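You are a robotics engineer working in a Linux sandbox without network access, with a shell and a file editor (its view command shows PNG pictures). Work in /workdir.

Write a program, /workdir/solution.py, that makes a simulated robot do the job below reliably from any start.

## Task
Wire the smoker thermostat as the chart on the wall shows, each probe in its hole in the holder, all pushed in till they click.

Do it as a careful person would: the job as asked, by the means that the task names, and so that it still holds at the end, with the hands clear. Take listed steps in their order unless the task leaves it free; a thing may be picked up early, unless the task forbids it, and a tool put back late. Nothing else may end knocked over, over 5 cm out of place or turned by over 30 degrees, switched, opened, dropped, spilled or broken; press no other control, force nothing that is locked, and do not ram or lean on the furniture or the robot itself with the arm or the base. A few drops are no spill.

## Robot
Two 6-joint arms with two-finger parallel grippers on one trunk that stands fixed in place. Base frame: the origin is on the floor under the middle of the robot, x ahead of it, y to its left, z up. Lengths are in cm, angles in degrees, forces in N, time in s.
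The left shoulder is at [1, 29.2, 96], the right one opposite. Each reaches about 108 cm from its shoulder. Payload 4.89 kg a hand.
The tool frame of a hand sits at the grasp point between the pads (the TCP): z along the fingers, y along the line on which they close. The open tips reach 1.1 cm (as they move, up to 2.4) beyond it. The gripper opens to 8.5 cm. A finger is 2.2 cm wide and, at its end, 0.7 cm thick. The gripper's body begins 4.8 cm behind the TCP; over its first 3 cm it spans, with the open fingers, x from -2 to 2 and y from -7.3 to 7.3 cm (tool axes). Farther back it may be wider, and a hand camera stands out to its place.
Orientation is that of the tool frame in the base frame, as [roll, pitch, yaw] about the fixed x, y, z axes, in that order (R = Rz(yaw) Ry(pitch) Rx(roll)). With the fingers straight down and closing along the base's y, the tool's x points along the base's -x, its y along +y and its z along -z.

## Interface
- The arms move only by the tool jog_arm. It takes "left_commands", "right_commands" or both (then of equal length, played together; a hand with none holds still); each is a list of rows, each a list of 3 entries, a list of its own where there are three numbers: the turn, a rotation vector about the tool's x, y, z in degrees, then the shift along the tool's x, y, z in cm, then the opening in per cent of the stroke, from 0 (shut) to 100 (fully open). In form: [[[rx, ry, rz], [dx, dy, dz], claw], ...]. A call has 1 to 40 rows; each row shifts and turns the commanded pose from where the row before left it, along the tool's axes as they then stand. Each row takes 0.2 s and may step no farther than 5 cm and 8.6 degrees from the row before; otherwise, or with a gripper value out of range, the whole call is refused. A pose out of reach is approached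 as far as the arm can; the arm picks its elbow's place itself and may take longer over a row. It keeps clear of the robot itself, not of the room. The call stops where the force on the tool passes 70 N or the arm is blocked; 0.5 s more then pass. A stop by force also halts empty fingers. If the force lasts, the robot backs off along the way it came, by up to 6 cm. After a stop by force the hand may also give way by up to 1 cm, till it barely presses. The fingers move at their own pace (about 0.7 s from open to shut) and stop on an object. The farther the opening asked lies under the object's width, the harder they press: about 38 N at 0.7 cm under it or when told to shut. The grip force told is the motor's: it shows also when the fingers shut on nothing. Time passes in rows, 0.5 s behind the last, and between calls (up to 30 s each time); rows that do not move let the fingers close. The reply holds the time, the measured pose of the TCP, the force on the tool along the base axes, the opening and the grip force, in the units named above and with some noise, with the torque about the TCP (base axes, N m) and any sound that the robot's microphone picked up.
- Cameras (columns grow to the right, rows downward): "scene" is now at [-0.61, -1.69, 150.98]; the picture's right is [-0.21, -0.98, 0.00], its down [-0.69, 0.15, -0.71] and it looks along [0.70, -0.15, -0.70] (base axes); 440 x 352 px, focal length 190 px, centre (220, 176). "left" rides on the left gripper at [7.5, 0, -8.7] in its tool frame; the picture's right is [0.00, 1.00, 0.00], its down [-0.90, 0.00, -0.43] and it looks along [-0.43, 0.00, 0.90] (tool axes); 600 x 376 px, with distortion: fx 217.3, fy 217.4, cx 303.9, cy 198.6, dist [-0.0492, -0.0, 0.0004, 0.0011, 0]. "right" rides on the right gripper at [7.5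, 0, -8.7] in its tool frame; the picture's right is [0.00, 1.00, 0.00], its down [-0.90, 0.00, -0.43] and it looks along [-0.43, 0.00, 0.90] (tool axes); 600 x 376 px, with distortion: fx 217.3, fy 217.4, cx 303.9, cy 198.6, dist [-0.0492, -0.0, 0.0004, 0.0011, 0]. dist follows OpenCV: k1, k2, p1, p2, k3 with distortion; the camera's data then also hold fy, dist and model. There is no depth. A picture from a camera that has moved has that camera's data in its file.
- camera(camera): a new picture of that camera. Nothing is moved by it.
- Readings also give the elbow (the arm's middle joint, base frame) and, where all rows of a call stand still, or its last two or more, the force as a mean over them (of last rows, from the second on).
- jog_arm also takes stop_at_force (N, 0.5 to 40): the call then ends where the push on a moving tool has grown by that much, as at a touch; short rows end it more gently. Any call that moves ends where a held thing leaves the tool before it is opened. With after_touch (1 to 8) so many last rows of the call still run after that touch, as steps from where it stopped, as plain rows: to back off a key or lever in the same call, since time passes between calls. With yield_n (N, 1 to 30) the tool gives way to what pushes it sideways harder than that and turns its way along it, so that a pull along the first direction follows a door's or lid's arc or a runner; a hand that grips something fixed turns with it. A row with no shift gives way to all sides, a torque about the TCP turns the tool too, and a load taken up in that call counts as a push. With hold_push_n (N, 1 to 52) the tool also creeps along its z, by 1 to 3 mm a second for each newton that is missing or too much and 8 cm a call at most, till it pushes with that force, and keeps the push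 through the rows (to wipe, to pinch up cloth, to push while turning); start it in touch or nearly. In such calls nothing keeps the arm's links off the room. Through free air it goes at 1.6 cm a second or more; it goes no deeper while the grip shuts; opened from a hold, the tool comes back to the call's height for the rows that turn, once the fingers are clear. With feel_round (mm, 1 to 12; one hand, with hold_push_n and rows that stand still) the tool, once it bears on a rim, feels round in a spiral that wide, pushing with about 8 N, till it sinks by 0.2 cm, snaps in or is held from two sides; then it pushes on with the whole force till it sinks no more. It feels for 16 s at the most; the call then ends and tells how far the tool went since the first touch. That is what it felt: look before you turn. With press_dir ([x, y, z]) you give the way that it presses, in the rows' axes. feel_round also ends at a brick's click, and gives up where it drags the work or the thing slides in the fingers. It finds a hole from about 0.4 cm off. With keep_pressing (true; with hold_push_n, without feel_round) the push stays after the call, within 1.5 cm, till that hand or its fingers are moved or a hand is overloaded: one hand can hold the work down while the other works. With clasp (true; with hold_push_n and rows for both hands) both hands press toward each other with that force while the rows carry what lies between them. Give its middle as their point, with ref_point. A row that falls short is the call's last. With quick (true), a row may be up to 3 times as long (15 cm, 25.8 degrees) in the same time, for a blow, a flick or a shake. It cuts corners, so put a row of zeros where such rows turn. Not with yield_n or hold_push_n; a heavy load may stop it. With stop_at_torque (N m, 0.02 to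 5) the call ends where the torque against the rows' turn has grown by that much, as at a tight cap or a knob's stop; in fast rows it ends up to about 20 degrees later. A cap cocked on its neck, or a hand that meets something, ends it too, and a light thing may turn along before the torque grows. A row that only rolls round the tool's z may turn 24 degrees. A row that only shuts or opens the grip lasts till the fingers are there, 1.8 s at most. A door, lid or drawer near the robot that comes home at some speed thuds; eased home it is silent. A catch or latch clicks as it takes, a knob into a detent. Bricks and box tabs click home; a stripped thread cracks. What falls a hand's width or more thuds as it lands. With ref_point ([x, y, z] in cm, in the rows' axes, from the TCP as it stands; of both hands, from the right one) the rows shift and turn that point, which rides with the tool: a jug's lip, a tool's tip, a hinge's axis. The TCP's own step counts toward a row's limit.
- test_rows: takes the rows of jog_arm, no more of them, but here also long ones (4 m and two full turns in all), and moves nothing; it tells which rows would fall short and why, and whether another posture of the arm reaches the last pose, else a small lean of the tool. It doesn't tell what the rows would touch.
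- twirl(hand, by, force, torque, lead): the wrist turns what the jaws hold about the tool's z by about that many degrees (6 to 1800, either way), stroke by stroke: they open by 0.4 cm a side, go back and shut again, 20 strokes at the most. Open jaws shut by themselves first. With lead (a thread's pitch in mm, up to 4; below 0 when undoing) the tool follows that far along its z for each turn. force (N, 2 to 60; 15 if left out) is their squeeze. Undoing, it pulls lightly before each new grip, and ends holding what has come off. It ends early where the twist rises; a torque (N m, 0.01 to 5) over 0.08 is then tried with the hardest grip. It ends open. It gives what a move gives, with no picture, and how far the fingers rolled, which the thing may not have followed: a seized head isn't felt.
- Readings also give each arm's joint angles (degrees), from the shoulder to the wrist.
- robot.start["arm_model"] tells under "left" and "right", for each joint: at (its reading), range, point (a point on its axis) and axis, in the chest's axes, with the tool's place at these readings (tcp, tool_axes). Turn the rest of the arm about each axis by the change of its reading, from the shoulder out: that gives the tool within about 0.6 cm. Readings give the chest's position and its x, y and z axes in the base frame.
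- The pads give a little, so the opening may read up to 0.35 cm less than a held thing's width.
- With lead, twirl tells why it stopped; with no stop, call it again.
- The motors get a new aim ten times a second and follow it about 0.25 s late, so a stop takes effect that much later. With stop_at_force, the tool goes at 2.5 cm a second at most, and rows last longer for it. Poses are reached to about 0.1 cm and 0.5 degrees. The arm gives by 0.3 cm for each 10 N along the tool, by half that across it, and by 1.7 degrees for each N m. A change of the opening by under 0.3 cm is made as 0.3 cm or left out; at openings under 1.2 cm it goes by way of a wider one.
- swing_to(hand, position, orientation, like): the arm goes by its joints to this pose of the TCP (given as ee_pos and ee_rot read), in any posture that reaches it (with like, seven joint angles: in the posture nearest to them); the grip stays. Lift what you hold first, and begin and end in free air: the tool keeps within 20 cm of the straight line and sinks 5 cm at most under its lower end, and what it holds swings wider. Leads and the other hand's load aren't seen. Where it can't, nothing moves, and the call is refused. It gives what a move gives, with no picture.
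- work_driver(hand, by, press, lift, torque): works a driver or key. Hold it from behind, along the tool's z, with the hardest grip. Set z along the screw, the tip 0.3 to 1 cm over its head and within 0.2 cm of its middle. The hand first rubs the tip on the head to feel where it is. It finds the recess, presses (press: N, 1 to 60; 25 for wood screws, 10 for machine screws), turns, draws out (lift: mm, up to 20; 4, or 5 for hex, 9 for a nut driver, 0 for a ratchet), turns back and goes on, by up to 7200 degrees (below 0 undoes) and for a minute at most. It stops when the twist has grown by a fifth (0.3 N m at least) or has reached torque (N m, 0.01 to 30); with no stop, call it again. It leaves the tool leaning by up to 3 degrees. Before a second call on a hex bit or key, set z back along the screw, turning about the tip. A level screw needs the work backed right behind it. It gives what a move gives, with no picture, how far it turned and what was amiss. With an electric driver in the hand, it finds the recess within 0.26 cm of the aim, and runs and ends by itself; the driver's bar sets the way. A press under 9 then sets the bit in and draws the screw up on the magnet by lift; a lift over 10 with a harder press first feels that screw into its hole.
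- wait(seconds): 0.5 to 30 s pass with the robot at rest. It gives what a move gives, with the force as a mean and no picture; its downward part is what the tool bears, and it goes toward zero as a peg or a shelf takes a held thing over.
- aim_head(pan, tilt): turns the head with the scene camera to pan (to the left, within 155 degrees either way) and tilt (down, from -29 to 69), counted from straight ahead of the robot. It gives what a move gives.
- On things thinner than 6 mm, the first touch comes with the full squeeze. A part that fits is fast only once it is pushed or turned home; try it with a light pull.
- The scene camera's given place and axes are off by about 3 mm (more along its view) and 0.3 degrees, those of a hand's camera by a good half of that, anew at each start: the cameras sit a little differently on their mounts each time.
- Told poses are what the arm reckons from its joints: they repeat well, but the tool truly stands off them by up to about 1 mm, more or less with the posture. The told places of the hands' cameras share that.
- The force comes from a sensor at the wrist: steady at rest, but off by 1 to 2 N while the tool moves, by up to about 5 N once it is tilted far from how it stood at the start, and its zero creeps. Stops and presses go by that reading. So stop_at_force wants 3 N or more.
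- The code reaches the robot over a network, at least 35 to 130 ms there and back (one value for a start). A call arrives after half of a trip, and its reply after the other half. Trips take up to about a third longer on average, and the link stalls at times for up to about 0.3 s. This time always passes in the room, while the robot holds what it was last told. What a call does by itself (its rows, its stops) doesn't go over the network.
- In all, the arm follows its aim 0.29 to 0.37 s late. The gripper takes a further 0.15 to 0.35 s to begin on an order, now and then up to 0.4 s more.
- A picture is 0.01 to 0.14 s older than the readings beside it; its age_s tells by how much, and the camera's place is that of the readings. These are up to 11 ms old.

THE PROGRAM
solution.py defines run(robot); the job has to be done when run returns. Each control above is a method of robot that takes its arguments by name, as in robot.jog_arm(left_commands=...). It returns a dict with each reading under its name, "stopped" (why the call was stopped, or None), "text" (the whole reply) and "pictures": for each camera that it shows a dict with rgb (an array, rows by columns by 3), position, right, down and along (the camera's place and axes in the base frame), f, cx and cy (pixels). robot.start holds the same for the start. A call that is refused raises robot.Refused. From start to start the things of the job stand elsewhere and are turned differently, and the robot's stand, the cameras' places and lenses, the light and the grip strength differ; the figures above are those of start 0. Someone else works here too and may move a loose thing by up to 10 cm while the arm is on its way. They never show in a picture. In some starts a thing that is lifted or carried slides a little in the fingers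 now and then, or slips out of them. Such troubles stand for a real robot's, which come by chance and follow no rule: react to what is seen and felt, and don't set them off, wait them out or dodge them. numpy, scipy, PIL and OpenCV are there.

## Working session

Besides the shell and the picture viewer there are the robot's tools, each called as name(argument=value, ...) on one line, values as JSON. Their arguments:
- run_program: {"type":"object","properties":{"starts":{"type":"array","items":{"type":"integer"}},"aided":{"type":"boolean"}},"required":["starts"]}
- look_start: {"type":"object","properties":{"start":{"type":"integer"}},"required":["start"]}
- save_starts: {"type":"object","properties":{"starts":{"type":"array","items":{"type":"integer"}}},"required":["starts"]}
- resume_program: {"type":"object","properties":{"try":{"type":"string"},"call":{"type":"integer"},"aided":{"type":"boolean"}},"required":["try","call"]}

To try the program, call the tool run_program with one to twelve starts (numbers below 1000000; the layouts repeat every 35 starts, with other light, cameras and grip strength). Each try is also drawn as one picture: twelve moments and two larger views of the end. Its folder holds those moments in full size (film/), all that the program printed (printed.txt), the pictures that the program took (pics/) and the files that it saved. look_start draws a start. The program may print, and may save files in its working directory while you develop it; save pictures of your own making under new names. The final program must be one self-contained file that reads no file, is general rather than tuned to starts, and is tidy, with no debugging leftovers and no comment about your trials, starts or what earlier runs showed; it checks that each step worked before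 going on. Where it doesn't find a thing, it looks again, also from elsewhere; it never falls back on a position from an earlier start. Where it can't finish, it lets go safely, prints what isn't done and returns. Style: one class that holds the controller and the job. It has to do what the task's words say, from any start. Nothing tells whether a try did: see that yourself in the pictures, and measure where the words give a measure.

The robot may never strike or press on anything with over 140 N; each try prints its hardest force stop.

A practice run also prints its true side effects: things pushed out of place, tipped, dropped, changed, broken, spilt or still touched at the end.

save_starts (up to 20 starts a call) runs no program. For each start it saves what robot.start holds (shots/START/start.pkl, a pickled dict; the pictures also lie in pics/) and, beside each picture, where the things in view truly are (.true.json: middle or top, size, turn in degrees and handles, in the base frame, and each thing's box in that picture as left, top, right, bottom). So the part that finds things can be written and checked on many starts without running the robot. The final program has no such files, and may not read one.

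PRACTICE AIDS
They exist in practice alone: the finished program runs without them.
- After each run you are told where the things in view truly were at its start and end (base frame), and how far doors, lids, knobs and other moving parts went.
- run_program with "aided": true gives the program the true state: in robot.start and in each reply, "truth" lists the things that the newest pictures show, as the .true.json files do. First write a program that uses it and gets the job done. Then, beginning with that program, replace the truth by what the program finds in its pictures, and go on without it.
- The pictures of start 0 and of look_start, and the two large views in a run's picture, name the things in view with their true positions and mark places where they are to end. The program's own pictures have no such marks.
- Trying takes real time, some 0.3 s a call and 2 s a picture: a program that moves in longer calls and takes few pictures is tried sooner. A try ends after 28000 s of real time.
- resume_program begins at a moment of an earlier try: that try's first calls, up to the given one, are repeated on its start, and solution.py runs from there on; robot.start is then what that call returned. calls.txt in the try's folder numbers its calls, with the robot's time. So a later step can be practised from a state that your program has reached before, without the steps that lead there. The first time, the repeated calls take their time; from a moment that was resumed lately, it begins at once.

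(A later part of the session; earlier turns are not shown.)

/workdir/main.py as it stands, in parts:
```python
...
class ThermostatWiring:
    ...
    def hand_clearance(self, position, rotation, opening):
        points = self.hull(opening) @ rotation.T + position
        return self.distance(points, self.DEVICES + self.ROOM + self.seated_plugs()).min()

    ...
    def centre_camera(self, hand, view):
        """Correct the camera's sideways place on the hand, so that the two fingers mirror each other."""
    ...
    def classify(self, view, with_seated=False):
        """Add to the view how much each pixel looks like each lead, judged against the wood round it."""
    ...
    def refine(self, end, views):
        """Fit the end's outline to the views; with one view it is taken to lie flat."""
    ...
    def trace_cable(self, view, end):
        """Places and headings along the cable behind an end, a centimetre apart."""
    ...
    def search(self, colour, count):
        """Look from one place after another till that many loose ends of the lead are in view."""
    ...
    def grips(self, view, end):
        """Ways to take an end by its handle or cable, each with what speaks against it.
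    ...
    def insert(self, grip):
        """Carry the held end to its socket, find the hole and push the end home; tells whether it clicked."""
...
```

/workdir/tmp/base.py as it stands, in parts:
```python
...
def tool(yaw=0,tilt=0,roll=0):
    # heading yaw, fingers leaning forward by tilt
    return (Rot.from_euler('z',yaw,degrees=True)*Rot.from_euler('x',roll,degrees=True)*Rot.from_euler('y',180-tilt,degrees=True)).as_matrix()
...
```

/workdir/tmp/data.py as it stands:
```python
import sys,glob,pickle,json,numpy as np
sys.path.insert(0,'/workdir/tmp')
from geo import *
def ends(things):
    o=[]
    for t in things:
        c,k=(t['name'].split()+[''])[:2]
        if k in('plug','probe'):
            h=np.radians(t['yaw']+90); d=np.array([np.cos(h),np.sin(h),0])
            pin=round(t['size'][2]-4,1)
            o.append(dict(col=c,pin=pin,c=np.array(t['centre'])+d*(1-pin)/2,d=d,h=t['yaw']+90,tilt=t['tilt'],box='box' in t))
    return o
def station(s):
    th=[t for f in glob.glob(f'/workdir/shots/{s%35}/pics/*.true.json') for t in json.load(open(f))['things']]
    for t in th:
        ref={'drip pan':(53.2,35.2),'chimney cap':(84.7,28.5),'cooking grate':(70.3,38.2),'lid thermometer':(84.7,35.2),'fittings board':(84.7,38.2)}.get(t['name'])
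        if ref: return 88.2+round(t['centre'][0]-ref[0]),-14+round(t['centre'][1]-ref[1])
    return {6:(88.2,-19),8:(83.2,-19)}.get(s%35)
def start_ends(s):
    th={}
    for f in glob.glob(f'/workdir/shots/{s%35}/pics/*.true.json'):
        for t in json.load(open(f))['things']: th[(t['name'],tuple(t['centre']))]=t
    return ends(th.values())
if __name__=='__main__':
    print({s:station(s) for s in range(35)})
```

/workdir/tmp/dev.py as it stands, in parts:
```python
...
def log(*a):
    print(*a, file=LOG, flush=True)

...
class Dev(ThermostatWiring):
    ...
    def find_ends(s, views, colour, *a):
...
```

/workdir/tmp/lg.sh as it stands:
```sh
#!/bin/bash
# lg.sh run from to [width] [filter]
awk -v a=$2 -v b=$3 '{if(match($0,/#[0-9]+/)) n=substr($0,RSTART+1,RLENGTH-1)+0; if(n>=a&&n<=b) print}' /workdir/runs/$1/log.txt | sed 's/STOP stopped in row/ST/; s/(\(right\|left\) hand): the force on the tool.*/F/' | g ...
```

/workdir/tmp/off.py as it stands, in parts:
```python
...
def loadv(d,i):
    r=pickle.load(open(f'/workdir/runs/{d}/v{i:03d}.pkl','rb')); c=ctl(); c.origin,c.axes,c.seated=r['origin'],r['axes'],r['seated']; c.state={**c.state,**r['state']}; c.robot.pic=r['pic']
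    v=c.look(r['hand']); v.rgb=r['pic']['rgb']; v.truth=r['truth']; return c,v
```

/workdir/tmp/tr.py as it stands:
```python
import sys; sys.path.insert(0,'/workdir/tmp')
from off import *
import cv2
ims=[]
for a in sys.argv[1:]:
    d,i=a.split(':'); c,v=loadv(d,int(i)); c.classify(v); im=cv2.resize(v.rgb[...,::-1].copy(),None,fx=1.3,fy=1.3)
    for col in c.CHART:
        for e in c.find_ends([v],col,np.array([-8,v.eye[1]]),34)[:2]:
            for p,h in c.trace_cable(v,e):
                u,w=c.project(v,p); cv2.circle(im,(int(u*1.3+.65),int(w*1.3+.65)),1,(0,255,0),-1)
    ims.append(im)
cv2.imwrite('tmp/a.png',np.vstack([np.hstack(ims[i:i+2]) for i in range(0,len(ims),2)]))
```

View /workdir/tmp/a.png

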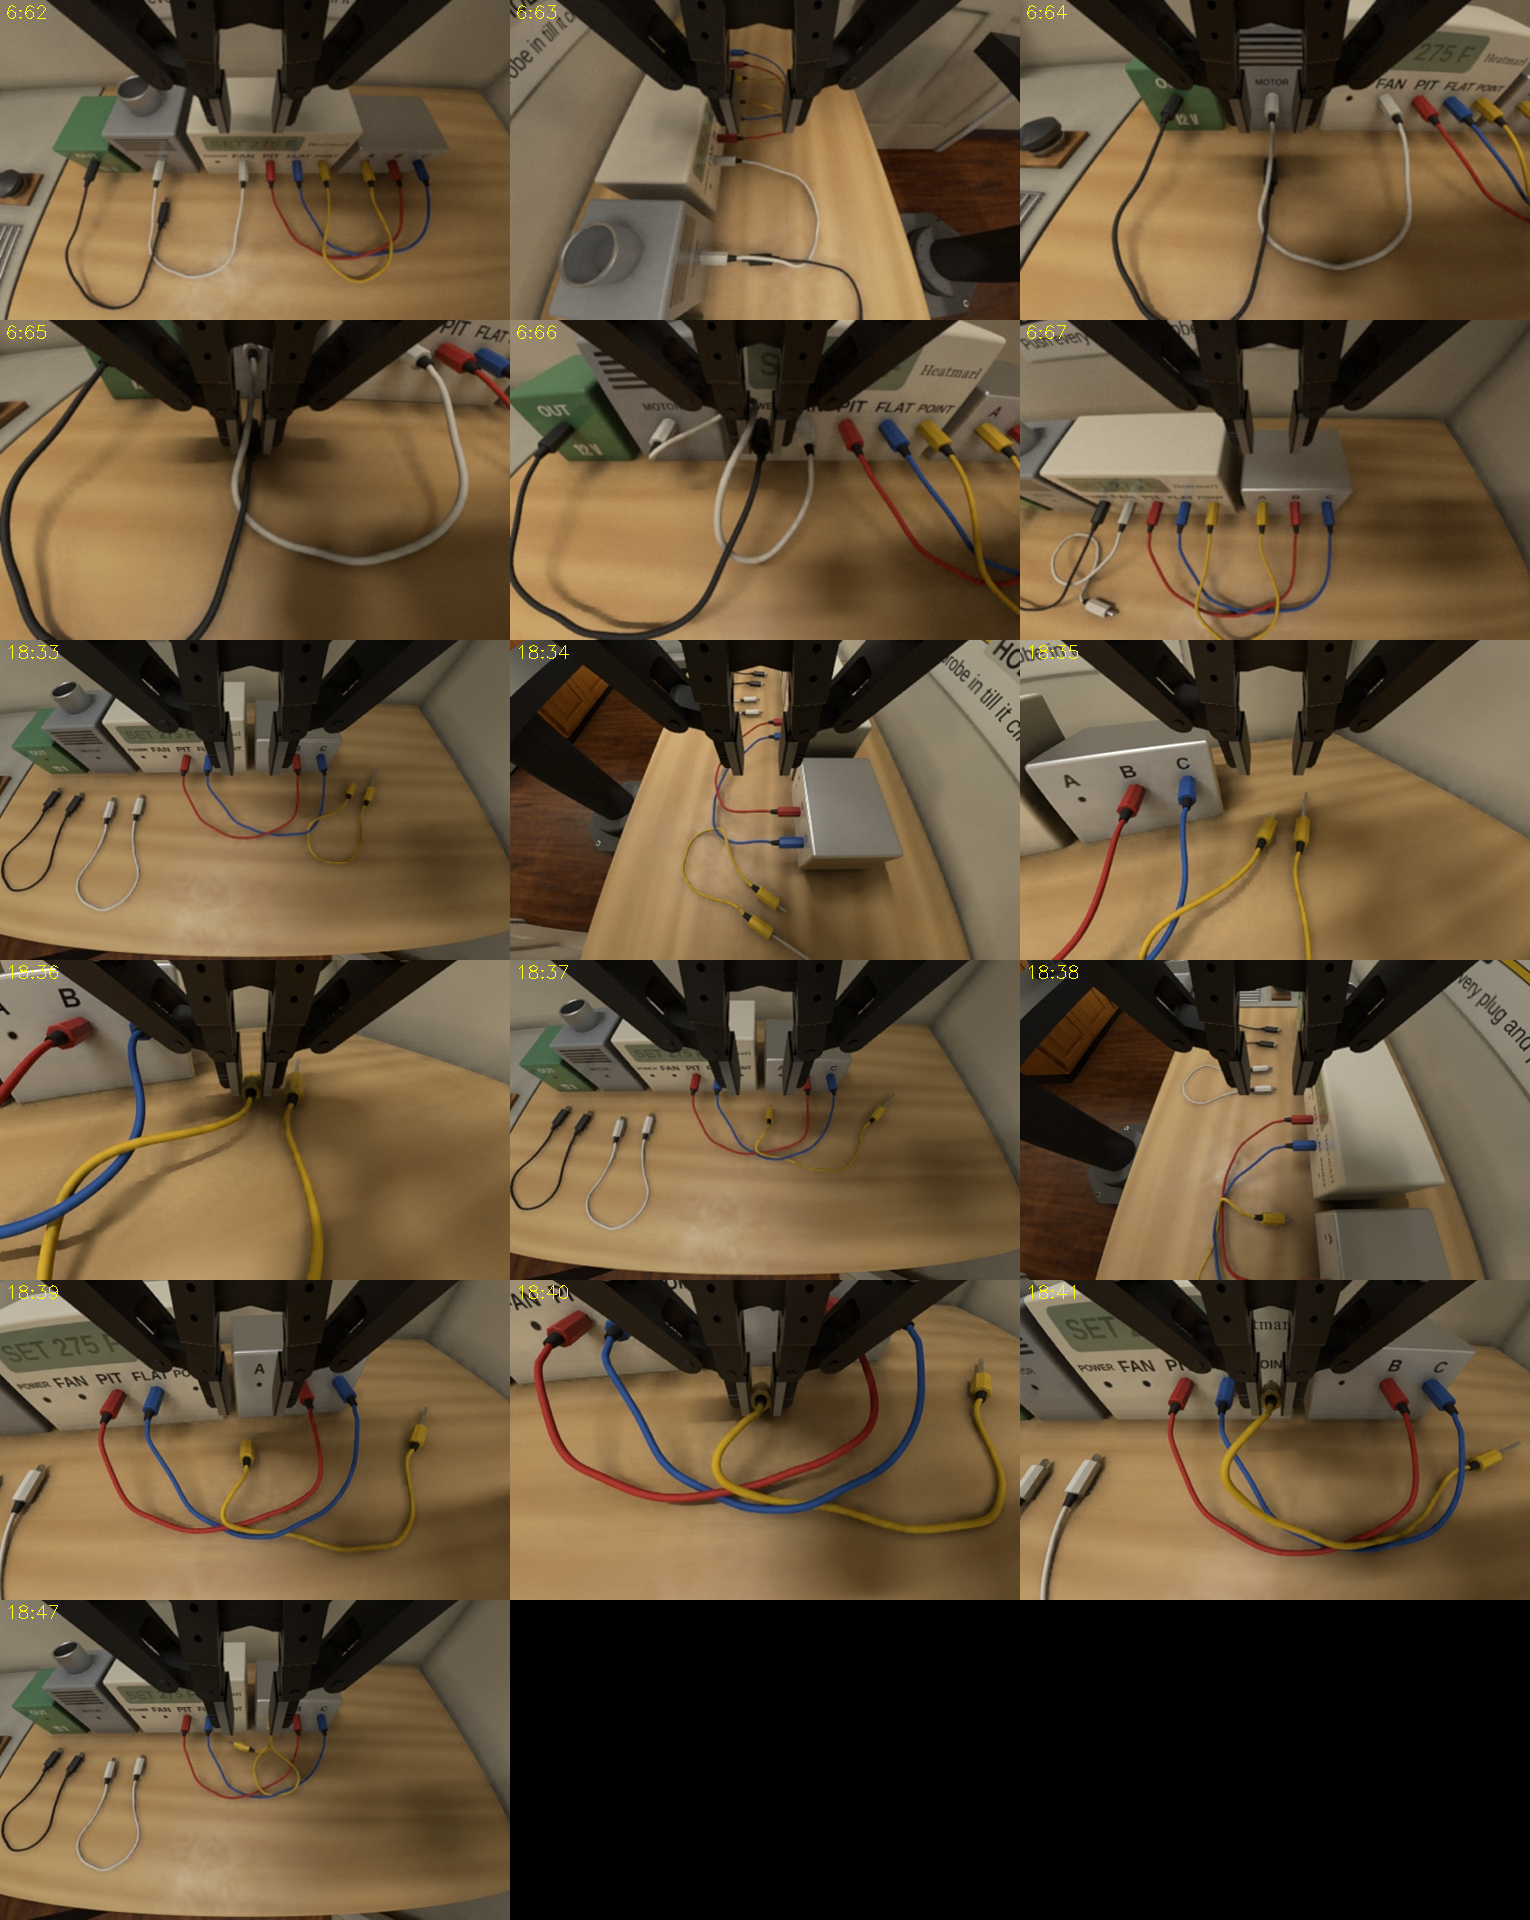

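```bash
cd /workdir && cat > tmp/two.py <<'E'
import sys,glob,re,collections,pickle; sys.path.insert(0,'/workdir/tmp')
from off import *
from multiprocessing import Pool
from types import SimpleNamespace
def truth(c,v,col,e):
    T=v.truth; T=T.get('things',[]) if isinstance(T,dict) else T
    best=None
    for t in T or []:
        n=(t['name'].split()+[''])[:2]
        if n[0]==col and n[1] in('plug','probe'):
            p=(np.array(t['centre'])-c.origin)@c.axes
            d=np.linalg.norm(p[:2]-e.place[:2])
            if d<3.5 and(best is None or d<best[0]): best=d,p,t
    return best
def job(d):
    out=[]; looks=[]
    L=open(f'/workdir/runs/{d}/log.txt').read().split('\n')
    for l in L:
        if l.startswith('  look v'): looks.append((int(l.split()[1][1:]),l.split()[3]))
        if l.startswith('< approach') and 'behind0.0' in l:
            m=re.search(r'grip\[\w+ (\w+)->.* at \[(.*?)\]',l); col=m[1]; pl=np.array(m[2].split(),float)
            (c,a),(c2,b)=loadv(d,looks[-2][0]),loadv(d,looks[-1][0])
            for (i,h),(cc,v) in zip(looks[-2:],((c,a),(c2,b))):
                if h not in SH: SH[h]=0
                if (d,h) not in SH:
                    c0,v0=loadv(d,1 if h=='left' else 3); c0.centre_camera(h,v0); SH[d,h]=c0.camera_shift[h]
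                v.eye=v.eye+SH[d,h]*v.tool[1][:,1]; cc.classify(v)
            E=c.find_ends([a],col,pl,3.0)
            if not E: continue
            e=E[0]; t=truth(c,b,col,e)
            if not t: continue
            r=c.refine(e,[a,b]); s=c.refine(e,[b])
            out.append(dict(d=d,i=looks[-1][0],col=col,tilt=t[2]['tilt'],z=t[1][2],pin=round(t[2]['size'][2]-4,1),r=r,s=s,e=e,p=t[1]))
    return out
SH={}
if __name__=='__main__':
    ds=[d.split('/')[-1] for a in sys.argv[1:] for d in sorted(glob.glob(f'/workdir/runs/{a}*'))]
    R=sum(Pool(8).map(job,ds),[]); pickle.dump(R,open('/workdir/tmp/two.pkl','wb'))
    for col in('blue','red','yellow','white','black'):
        v=np.array([(o['r'].pitch,o['r'].place[2]) for o in R if o['col']==col and o['tilt']==90 and o['z']<0.75])
        print(col,len(v),v.mean(0),v.std(0),np.percentile(v[:,0],[0,5,95,100]))
    for o in R:
        if abs(o['tilt']-90)>2 or o['z']>0.9: print(o['d'],o['i'],o['col'],o['pin'],'true',o['tilt']-90,o['z'].round(2),'fit',round(o['r'].pitch),o['r'].place[2].round(2),'m',np.round([o['r'].match,o['s'].match,o['e'].match],2))
E
nproc; time OMP_NUM_THREADS=1 python3 tmp/two.py 022 021 015
```

```text
2
blue 70 [-1.91  0.48] [1.78 0.15] [-5.84 -4.62  0.98  2.3 ]
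red 76 [-1.47  0.56] [1.82 0.19] [-5.2  -4.34  0.73  7.04]
yellow 119 [0.16 0.64] [2.35 0.24] [-4.11 -2.09  4.15 10.06]
white 75 [-1.91  0.52] [2.68 0.22] [-11.86  -6.03   2.13   3.37]
black 68 [-5.6  -0.05] [8.62 0.3 ] [-21.65 -19.46   4.24   4.71]
022_start18 35 yellow 1.4 true -10 0.9 fit -9 0.86 m [0.83 0.92 0.97]
022_start18 39 yellow 1.4 true -25 1.3 fit -11 0.58 m [0.72 0.73 1.  ]
022_start34 34 red 5.0 true 3 0.9 fit 3 0.76 m [0.83 0.9  0.83]
022_start34 38 red 5.0 true 4 0.9 fit 3 0.76 m [0.87 0.9  0.88]
022_start53 35 yellow 1.4 true -8 0.9 fit -8 1.03 m [0.91 0.9  0.98]
022_start6 64 black 1.0 true -4 0.8 fit 33 0.18 m [0.49 0.51 0.51]
022_start61 73 white 1.0 true -11 1.0 fit -12 1.07 m [0.5  0.81 0.53]
021_start18 45 red 5.0 true -6 0.6 fit -8 0.74 m [0.93 0.91 1.  ]
021_start18 50 red 5.0 true -10 0.9 fit -3 0.7 m [0.85 0.88 1.  ]
021_start18 55 red 5.0 true -8 0.8 fit 5 1.23 m [0.68 0.72 0.88]
021_start18 63 red 5.0 true -4 0.7 fit -6 0.84 m [0.77 0.76 0.96]
021_start18 67 red 5.0 true -8 0.8 fit -8 1.0 m [0.88 0.86 0.93]
021_start18 71 red 5.0 true -9 0.8 fit -9 1.04 m [0.74 0.71 0.85]
021_start18 79 yellow 1.4 true -12 0.9 fit -7 0.43 m [0.88 0.9  0.97]
021_start18 83 yellow 1.4 true 3 3.1 fit 11 2.79 m [0.81 0.83 0.92]
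021_start18 87 yellow 1.4 true -15 1.4 fit -10 1.05 m [0.78 0.89 0.97]
021_start18 92 yellow 1.4 true -9 0.9 fit -8 0.74 m [0.81 0.93 1.  ]
021_start18 97 yellow 5.0 true -6 0.6 fit -5 0.65 m [0.83 0.95 0.99]
021_start18 102 yellow 5.0 true -6 0.6 fit -8 0.88 m [0.94 0.93 1.  ]
021_start18 107 yellow 1.4 true -7 0.8 fit -7 0.72 m [0.84 0.82 0.94]
021_start6 20 blue 5.0 true -6 0.6 fit -9 0.58 m [0.86 0.85 0.93]
021_start6 25 blue 5.0 true -6 0.6 fit -9 0.61 m [0.86 0.81 0.91]
021_start6 35 blue 5.0 true -6 0.6 fit -5 0.55 m [0.86 0.89 0.93]
021_start6 40 blue 5.0 true -6 0.6 fit -7 0.67 m [0.87 0.87 0.91]
015_start18 40 yellow 1.4 true -8 0.9 fit -8 0.77 m [0.84 0.92 1.  ]
015_start18 76 yellow 1.4 true -21 1.1 fit -19 0.94 m [0.69 0.76 0.86]
015_start18 106 yellow 1.4 true -21 1.1 fit -16 0.86 m [0.75 0.74 0.99]
015_start18 112 yellow 1.4 true -8 0.9 fit -8 0.82 m [0.85 0.89 0.97]
015_start18 115 yellow 1.4 true 11 1.0 fit 11 0.62 m [0.95 0.96 0.98]
015_start26 53 white 1.0 true -12 1.0 fit -12 1.12 m [0.67 0.82 0.67]
015_start26 59 white 1.0 true -9 0.9 fit -3 1.01 m [0.64 0.89 0.65]
real	3m25.835s
user	6m30.673s
sys	0m12.320s
```

```bash
cd /workdir && F='look v\|found\|plan\|search\|shares\|> seat'; tmp/lg.sh 022_start34 128 144 130 "$F"; echo; tmp/lg.sh 022_start56 162 177 130 "$F"; echo; tmp/lg.sh 022_start61 166 171 130 "$F";  tmp/lg.sh 022_start61 220 239 130 "$F"; tmp/lg.sh 022_start42 78 88 130 "$F"
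```

```text
< approach #128 grip[right red->HOLDER B at [-13.7    3.5    0.68] h13 skew0 t15 en0.0 covFalse flip0 behind0.0 op2.2 direct1 cost
   . #129 t253 r n1 g5.0 p[-14.23   3.41   8.25] h13 F[0.1 0.8 0.2] op2.16  
   . #130 t256 r n2 g5.0 p[-14.2    3.42   4.37] h13 F[-0.2  0.8  0.1] op2.16  
   . #131 t258 r n7 g5.0 p[-14.19   3.44   2.89] h13 F[-0.3  1.9  2.6] op2.16  
   . #132 t260 r n1 g- p[-14.23   3.39   2.78] h13 F[-0.5  0.5  0.4] op1.39  
< pick #133 True
> insert #133 grip[right red->HOLDER B at [-13.7    3.5    0.68] h13 skew0 t15 en0.0 covFalse flip0 behind0.0 op2.2 direct1 cost0.
   . #134 t264 r n3 g6.0 p[-14.27   3.37  11.06] h13 F[ 0.2  1.2 -0.3] op1.39  
   . #135 t273 r n8 g6.0 p[ -9.54 -18.21  11.04] h0 F[-0.1  0.9 -0.4] op1.39  
   . #136 t275 r n2 g6.0 p[ -8.09 -18.21   8.31] h0 F[ 0.2  1.1 -0.3] op1.39  
  inhand HOLDER B off [ 0.42 -0.01 -0.01] h 1.0 tilt 90
   . #138 t280 r n18 g9.0 p[ -5.52 -18.2    8.2 ] h0 F[-0.2  0.8 -0.5] op1.39  
   . #139 t282 r n10 g15.0 p[ -4.   -18.2    8.13] h0 F[-2.2  1.2 -1. ] op1.39 ST 9 F
   . #140 t285 r n27 g30.0 p[ -3.49 -18.17   7.86] h0 F[-2.3  0.6 -0.3] op1.39 ST 12 F
< push_home #140 False
> ease_in #140 right
   . #141 t302 r n2 g- p[ -3.46 -18.28   7.46] h-0 F[-7.4 -1.1  2. ] op1.39  
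< ease_in #141 None
   . #142 t304 r n3 g15.0 p[ -3.42 -18.24   7.41] h0 F[-2.4  1.  -0.7] op1.39 ST 3 F
   . #143 t306 r n23 g30.0 p[ -3.   -18.21   7.13] h0 F[-2.4  0.5 -0.5] op1.36 ST 11 F
< push_home #143 False
< seat #143 False
   . #144 t310 r n3 g30.0 p[ -9.21 -18.18   7.07] h0 F[ 0.3  0.4 -0.2] op1.36  
< insert #144 False
> put_down #144 view grip[right red->HOLDER B at [-13.7    3.5    0.68] h0 skew-13 t15 en0.0 covFalse flip0 behind0.0 op2.2 direct

  inhand POINT off [ 0.08  0.03 -0.05] h 0.0 tilt 90
   . #163 t345 r n18 g9.0 p[-3.8  -7.63  8.28] h0 F[-1.9 -0.3  0.1] op1.41 ST 10 F
   . #164 t346 r n1 g30.0 p[-4.55 -7.58  8.25] h0 F[0.3 0.1 0.5] op1.41  
   . #165 t347 r n1 g6.0 p[-4.56 -7.58  7.04] h0 F[0.1 0.  0.9] op1.41  
   . #166 t351 r n18 g9.0 p[-2.91 -7.63  7.02] h0 F[0.3 0.2 0.2] op1.41 ST 15 F
   . #167 t354 r n12 g30.0 p[-1.79 -7.6   7.17] h-0 F[-20.2  -3.2   6.4] op1.41  
   . #168 t356 r n3 g- p[-1.63 -7.6   7.2 ] h-0 F[-25.1  -4.1   7.6] op1.41  
   . #169 t357 r n3 g- p[-1.62 -7.6   7.21] h-0 F[-33.8  -3.6   9.1] op1.41  
   . #170 t358 r n1 g- p[-1.66 -7.6   7.17] h-0 F[-7.8 -2.2  5.1] op1.41  
< push_home #170 False
> press_again #170 right POINT 15.099999999999996
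   . #171 t360 r n1 g- p[-1.66 -7.6   7.17] h-0 F[0.2 0.  0.5] op2.43  
   . #172 t364 r n3 g6.0 p[-3.59 -7.67 15.29] h-0 F[ 0.1 -0.4  0.5] op2.43  
   . #173 t365 r n1 g- p[-4.05 -7.58 15.36] h-0 F[0.4 0.  0.8] op2.43  
   . #174 t367 r n1 g5.0 p[-4.05 -7.55 12.79] h-0 F[0.2 0.  0.9] op2.43  
   . #175 t371 r n15 g5.0 p[-2.47 -7.57  6.93] h-0 F[ 0.  -0.1  0.9] op2.43  
   . #176 t373 r n1 g- p[-2.48 -7.62  6.93] h0 F[-0.5 -2.3  0.9] op1.41  
   . #177 t376 r n17 g30.0 p[-1.65 -7.6   7.07] h-0 F[-4.6 -1.6  3.2] op1.41 ST 14 F
< push_home #177 True
< press_again #177 True
< seat #177 True
< insert #177 True

  inhand PIT off [0.31 0.13 0.02] h 1.0 tilt 91
   . #167 t353 r n18 g9.0 p[-3.44  0.05  8.52] h-0 F[-2.2 -0.7  0.3] op1.32 ST 11 F
   . #168 t354 r n1 g30.0 p[-4.19  0.05  8.68] h-0 F[ 0.  -0.3  0.3] op1.32  
   . #169 t355 r n1 g6.0 p[-4.18 -0.06  7.48] h0 F[-0.3 -0.3  0.4] op1.32  
   . #170 t359 r n18 g9.0 p[-2.47 -0.06  7.75] h0 F[ 0.4 -0.3  5.3] op0.00 ST 16 F
> press_again #170 right PIT 7.799999999999998
   . #171 t362 r n1 g- p[-2.49 -0.06  7.84] h0 F[ 0.5 -0.3 -0.1] op2.48  
   . #220 t478 r n2 g6.0 p[ -8.26 -14.01   8.32] h0 F[-1.  -1.4  0.9] op1.40  
  inhand HOLDER A off [0.05 0.04 0.08] h 0.0 tilt 90
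   . #222 t480 r n18 g9.0 p[ -7.09 -14.02   8.25] h0 F[-2.4 -1.   0. ] op1.40 ST 11 F
   . #223 t482 r n1 g30.0 p[ -8.23 -14.02   8.27] h0 F[ 0.7 -1.   0.1] op1.40  
   . #224 t483 r n1 g6.0 p[ -8.21 -14.     7.19] h0 F[-0.3 -1.   0.8] op1.40  
   . #225 t487 r n18 g9.0 p[ -5.56 -13.98   7.08] h-0 F[-2.  -0.5  0.3] op1.40  
   . #226 t489 r n7 g15.0 p[ -5.15 -13.98   7.13] h-0 F[-1.2 -1.2  1.3] op1.40 ST 5 F
   . #227 t494 r n29 g30.0 p[ -2.84 -13.96   7.37] h-0 F[-3.5 -1.1  4.5] op1.36 ST 23 F
< push_home #227 False
> ease_in #227 right
   . #228 t499 r n2 g- p[ -1.99 -14.03   7.44] h0 F[-3.  -1.4  0.8] op1.36 ST 2 (right hand): it sank and bears again, or is held 
< ease_in #228 None
   . #229 t501 r n8 g30.0 p[ -1.42 -14.02   7.49] h0 F[-20.9  -3.5   3.8] op1.36  
   . #230 t502 r n3 g- p[ -1.4  -14.02   7.5 ] h0 F[-30.4  -3.1   5.1] op1.36  
   . #231 t503 r n1 g- p[ -1.45 -14.02   7.47] h0 F[-4.3 -1.2  0. ] op1.36  
< push_home #231 False
> press_again #231 right HOLDER A 14.899526217348765
   . #232 t505 r n1 g- p[ -1.43 -13.95   7.43] h0 F[-4.4  0.5  0.7] op2.48  
   . #233 t509 r n3 g6.0 p[ -3.37 -14.    15.5 ] h0 F[-0.9 -1.2  0.1] op2.52  
   . #234 t510 r n1 g- p[ -4.11 -14.01  15.46] h0 F[-0.8 -1.1  0.5] op2.52  
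   . #235 t512 r n1 g5.0 p[ -4.08 -13.99  12.85] h0 F[-0.9 -0.6  1.5] op2.52  
   . #236 t516 r n16 g5.0 p[ -2.51 -14.04   7.01] h0 F[-0.9 -0.5  0.6] op2.52  
   . #237 t517 r n1 g- p[ -2.51 -14.04   7.  ] h0 F[-0.6 -1.   1.1] op1.40  
   . #238 t520 r n17 g30.0 p[ -1.45 -13.98   7.01] h-0 F[-5.3 -0.8  2.6] op1.40 ST 15 F
< push_home #238 False
< press_again #238 True
< seat #238 False
   . #239 t524 r n3 g30.0 p[ -9.16 -13.98   6.77] h0 F[-0.4 -1.7  0.5] op1.40  
< insert #239 False
> put_down #239 view grip[right yellow->HOLDER A at [ -5.66 -29.19   0.68] h0 skew62 t15 en0.0 covFalse flip0 behind0.0 op3.0 dire
   . #78 t160 r n1 g6.0 p[ -8.18 -22.42   7.31] h-0 F[ 0.8  1.1 -1.1] op1.37  
   . #79 t162 r n18 g9.0 p[ -7.49 -22.38   7.27] h-0 F[-1.3  0.6 -0.9] op1.37 ST 8 F
   . #80 t163 r n1 g30.0 p[ -8.15 -22.41   7.24] h-0 F[ 0.6  0.5 -0.9] op1.37  
   . #81 t164 r n1 g6.0 p[ -8.13 -22.4    6.72] h-0 F[ 0.7  0.1 -0.3] op1.37  
   . #82 t168 r n18 g9.0 p[ -5.98 -22.38   6.71] h0 F[0.  1.1 0.2] op1.41 ST 18 F
   . #83 t170 r n7 g15.0 p[ -5.65 -22.38   6.77] h0 F[ 8.5  1.8 -0.2] op1.37 ST 4 F
   . #84 t174 r n30 g30.0 p[ -3.98 -22.34   6.85] h0 F[7.6 1.3 0.6] op1.37 ST 17 F
< push_home #84 False
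> ease_in #84 right
   . #85 t179 r n2 g- p[ -2.42 -22.32   6.91] h0 F[-1.8  1.7  0.2] op1.41 ST 2 (right hand): it sank and bears again, or is held f
< ease_in #85 None
   . #86 t181 r n8 g30.0 p[ -2.38 -22.31   6.91] h0 F[-5.2  1.1  1.4] op1.37 ST 8 F
< push_home #86 True
< seat #86 True
< insert #86 True
   . #87 t183 r n1 g- p[ -2.38 -22.32   6.9 ] h0 F[-0.4  0.2 -0.2] op2.49  
   . #88 t187 r n3 g6.0 p[ -4.44 -22.35  15.39] h0 F[ 0.6  0.3 -0.2] op2.49  
```

```bash
cd /workdir && cat > solution.py <<'E'
import numpy as np
from scipy.spatial.transform import Rotation
def run(robot):
    r=robot.start
    def show(r): print(r["right_ee_rot"],r["right_ee_pos"],r["right_contact_force"],r["right_ft_torque"],r["right_opening"],r["clock"],r.get("heard"),r["stopped"])
    show(r)
    for f,n in ((6,5),(10,10),(10,10),(16,10)):
        R=Rotation.from_euler("xyz",r["right_ee_rot"],degrees=True).as_matrix()
        d=R.T@[1,0,0]
        r=robot.jog_arm(right_commands=[[[0,0,0],[0,0,0],0]]*n,hold_push_n=f,yield_n=1.5,press_dir=list(map(float,d)))
        show(r)
        if r.get("heard"): break
    r=robot.jog_arm(right_commands=[[[0,0,0],[0,0,0],0]]*2); show(r)
E
```

```text
(no output)
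```

resume_program(try="022_start42", call=82, aided=true)

```text
start 42: the program ran to its end; ended at 180 s after 5 calls; force stops 0; side effects: th blue b is still touched; picture: runs/023_start42/film.png
truly, at the start (base frame, cm): black lead middle [63.3, 14.5, 74.3]; black plug middle [73.1, 15.2, 74.7], turned -101.0 degrees; black plug middle [72.1, 10.2, 74.7], turned -101.0 degrees; white lead middle [60.0, 4.3, 74.2]; white plug middle [69.8, 4.0, 74.7], turned -107.0 degrees; white plug middle [68.3, -0.9, 74.7], turned -107.0 degrees; red lead middle [65.1, -14.8, 74.3]; red plug middle [75.3, -13.0, 74.7], turned -94.0 degrees; red probe middle [75.3, -18.2, 74.7], turned -94.0 degrees; blue lead middle [64.9, -24.2, 74.3]; blue plug middle [75.7, -23.9, 74.7], turned -99.0 degrees; blue probe middle [74.0, -29.0, 74.7], turned -103.0 degrees; yellow lead middle [65.2, -33.9, 74.3]; yellow plug middle [75.1, -37.6, 74.7], turned -116.0 degrees; yellow probe middle [72.3, -41.7, 74.7], turned -125.0 degrees; drip pan middle [48.2, 35.2, 76.1], turned 0.0 degrees
truly, at the end (base frame, cm): black lead middle [63.3, 14.5, 74.3]; black plug middle [73.1, 15.2, 74.7], turned -101.0 degrees; black plug middle [72.1, 10.2, 74.7], turned -101.0 degrees; white lead middle [60.0, 4.3, 74.2]; white plug middle [69.8, 4.0, 74.7], turned -107.0 degrees; white plug middle [68.3, -0.9, 74.7], turned -107.0 degrees; red lead middle [65.1, -14.8, 74.3]; red plug middle [75.3, -13.0, 74.7], turned -94.0 degrees; red probe middle [75.3, -18.2, 74.7], turned -94.0 degrees; blue lead middle [69.1, -33.3, 75.8]; blue plug middle [76.0, -24.6, 74.7], turned -60.0 degrees; blue probe middle [81.4, -36.4, 79.0], turned -90.0 degrees; yellow lead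 middle [68.3, -42.0, 74.3]; yellow plug middle [77.2, -40.7, 74.7], turned -100.0 degrees; yellow probe middle [79.7, -46.3, 74.7], turned -102.0 degrees; drip pan middle [48.2, 35.2, 76.1], turned 0.0 degrees
[-180.0, 14.7, -179.8] [76.91, -36.39, 80.72] [0.0, 1.1, 0.2] [-0.05, 0.03, 0.0] 1.41 168.4 None stopped in row 18 (right hand): the force on the tool changed by as much as was asked; the commanded pose now lies on the row's line, as far along as the tool got
[-179.9, 14.8, -179.7] [76.92, -36.39, 80.72] [-6.1, 0.5, 1.2] [0.05, 0.16, 0.04] 1.41 170.2 None None
[-179.9, 14.7, -179.8] [76.97, -36.38, 80.75] [-8.9, -0.4, 1.5] [0.0, 0.16, -0.03] 1.37 172.9 None None
[180.0, 14.7, -179.7] [77.34, -36.37, 80.8] [-6.9, 1.4, 0.8] [-0.06, 0.11, -0.01] 1.37 175.7 None None
[179.8, 14.3, -179.9] [78.33, -36.34, 80.88] [-10.1, 2.1, 1.5] [-0.15, 0.25, -0.02] 1.37 178.5 None None
[179.8, 14.3, -179.8] [78.34, -36.35, 80.88] [-9.9, 2.0, 1.2] [-0.12, 0.23, 0.0] 1.37 179.7 None None
```

```bash
cd /workdir && python3 - <<'E'
import sys; sys.path.insert(0,'/workdir/tmp')
from off import *
for i in (47,48):
    c,v=loadv('022_start18',i); c.classify(v)
    for e in c.find_ends([v],'yellow',np.array([-4,-9.]),5):
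        print(e); print([(p.round(1).tolist(),round(h)) for p,h in c.trace_cable(v,e)])
        G=list(c.grips(v,e)); 
        rooms=[(round(min(c.hand_clearance(g.position+g.entry+[0,0,h],g.rotation,g.opening) for h in np.linspace(0,7,4)),2),g.behind,round(g.heading),g.tilt,g.opening) for g in G]
        print(sorted(rooms)[-8:])
E
python3 tmp/tr.py 022_start18:47 022_start18:48
```

```text
namespace(colour='yellow', place=array([-3.61, -9.32,  0.68]), heading=np.float64(67.6830880489978), pitch=np.float64(0.0), match=np.float32(0.8549736), long_pin=np.float32(0.0017585376))
[([-4.8, -12.6, 0.5], 78), ([-4.4, -13.5, 0.4], 113), ([-3.7, -14.3, 0.2], 133), ([-2.8, -14.7, 0.2], 158), ([-2.1, -13.9, 0.2], -132)]
[(np.float64(-0.42), 0.0, 68, 30.0, 2.2), (np.float64(-0.42), 0.0, 68, 30.0, 3.0), (np.float64(-0.39), 0.0, -152, -12.0, 4.2), (np.float64(-0.36), 0.0, 28, 8.0, 4.2), (np.float64(-0.34), 0.0, 68, 30.0, 3.0), (np.float64(-0.33), 0.0, 28, 15.0, 4.2), (np.float64(-0.33), 0.0, 68, 30.0, 2.2), (np.float64(-0.29), 0.0, 28, 30.0, 4.2)]
namespace(colour='yellow', place=array([ -4.33, -13.3 ,   0.68]), heading=np.float64(122.04127885941045), pitch=np.float64(0.0), match=np.float32(0.67460936), long_pin=np.float32(0.009475116))
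[]
[(np.float64(-0.25), 0.0, -58, 30.0, 2.2), (np.float64(-0.25), 0.0, -58, 30.0, 3.0), (np.float64(-0.24), 0.0, -43, 30.0, 3.0), (np.float64(-0.23), 0.0, -18, 30.0, 4.2), (np.float64(-0.01), 0.0, 122, -12.0, 3.0), (np.float64(0.04), 0.0, 122, -12.0, 2.2), (np.float64(0.24), 0.0, -58, 15.0, 3.0), (np.float64(0.32), 0.0, -58, 15.0, 2.2)]
namespace(colour='yellow', place=array([-3.29, -9.48,  0.68]), heading=np.float64(65.50795591044357), pitch=np.float64(0.0), match=np.float32(0.9981845), long_pin=np.float32(0.015651029))
[([-4.7, -12.7, 0.5], 66), ([-5.0, -13.6, 0.4], 76), ([-5.2, -14.6, 0.2], 81), ([-5.8, -15.4, 0.2], 51), ([-6.7, -15.9, 0.2], 31)]
[(np.float64(-0.37), 0.0, 26, 8.0, 4.2), (np.float64(-0.34), 6.5, -174, 3.0, 2.2), (np.float64(-0.33), 0.0, 51, 30.0, 3.0), (np.float64(-0.3), 0.0, 66, 30.0, 2.2), (np.float64(-0.28), 6.5, 6, 3.0, 4.2), (np.float64(-0.23), 6.5, -174, 3.0, 4.2), (np.float64(-0.09), 6.5, 6, 3.0, 3.0), (np.float64(-0.05), 6.5, 6, 3.0, 2.2)]
namespace(colour='yellow', place=array([ -4.79, -13.79,   0.68]), heading=np.float64(-111.92324673875393), pitch=np.float64(0.0), match=np.float32(0.53379476), long_pin=0.0)
[([-3.5, -10.5, 0.5], -112), ([-3.1, -9.6, 0.4], -112), ([-2.7, -8.7, 0.2], -112), ([-3.2, -7.8, 0.2], -62)]
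[(np.float64(-0.42), 0.0, -112, -12.0, 3.0), (np.float64(-0.42), 0.0, 68, 30.0, 2.2), (np.float64(-0.42), 0.0, 68, 30.0, 3.0), (np.float64(-0.4), 0.0, 28, 15.0, 4.2), (np.float64(-0.36), 0.0, 68, 15.0, 3.0), (np.float64(-0.28), 0.0, -112, -12.0, 2.2), (np.float64(-0.25), 0.0, 68, 15.0, 2.2), (np.float64(-0.11), 0.0, 28, 30.0, 4.2)]
```

View /workdir/tmp/a.png

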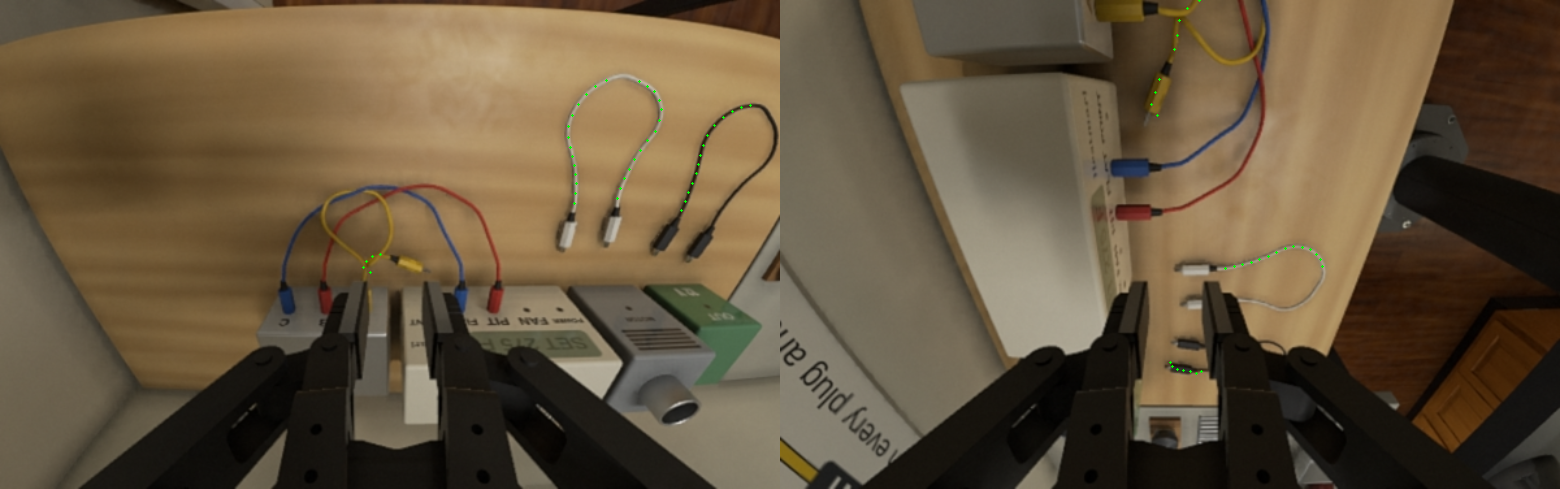

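```bash
cd /workdir; cat mk.sh; wc -l main.py; ls tmp | head -100
```

```text
#!/bin/bash
cd /workdir; cat main.py tmp/dev.py > solution.py; python3 -c "import ast;ast.parse(open('solution.py').read())"
1037 main.py
a.png
a0.png
a1.png
a2.png
base.py
blk.pkl
blk.py
cal.py
cal2.py
cap.py
col.py
data.py
det.py
det_main.pkl
det_mv2.pkl
dev.py
e20.py
e21.py
e22.py
e23.py
ed1.py
ed2.py
edl.py
feas.py
feas2.py
feas3.py
feas4.py
feat.pkl
feat.py
geo.py
inh.py
init.py
insp.py
kin.py
lg.sh
main_v1.py
main_v2.py
main_v3.py
main_v4.py
main_v5.py
main_v6.py
mont.py
mv2.py
off.py
pokes.py
pv.py
rect.py
sum.py
t.py
t2.py
top.py
tr.py
two.pkl
two.py
vm.py
```

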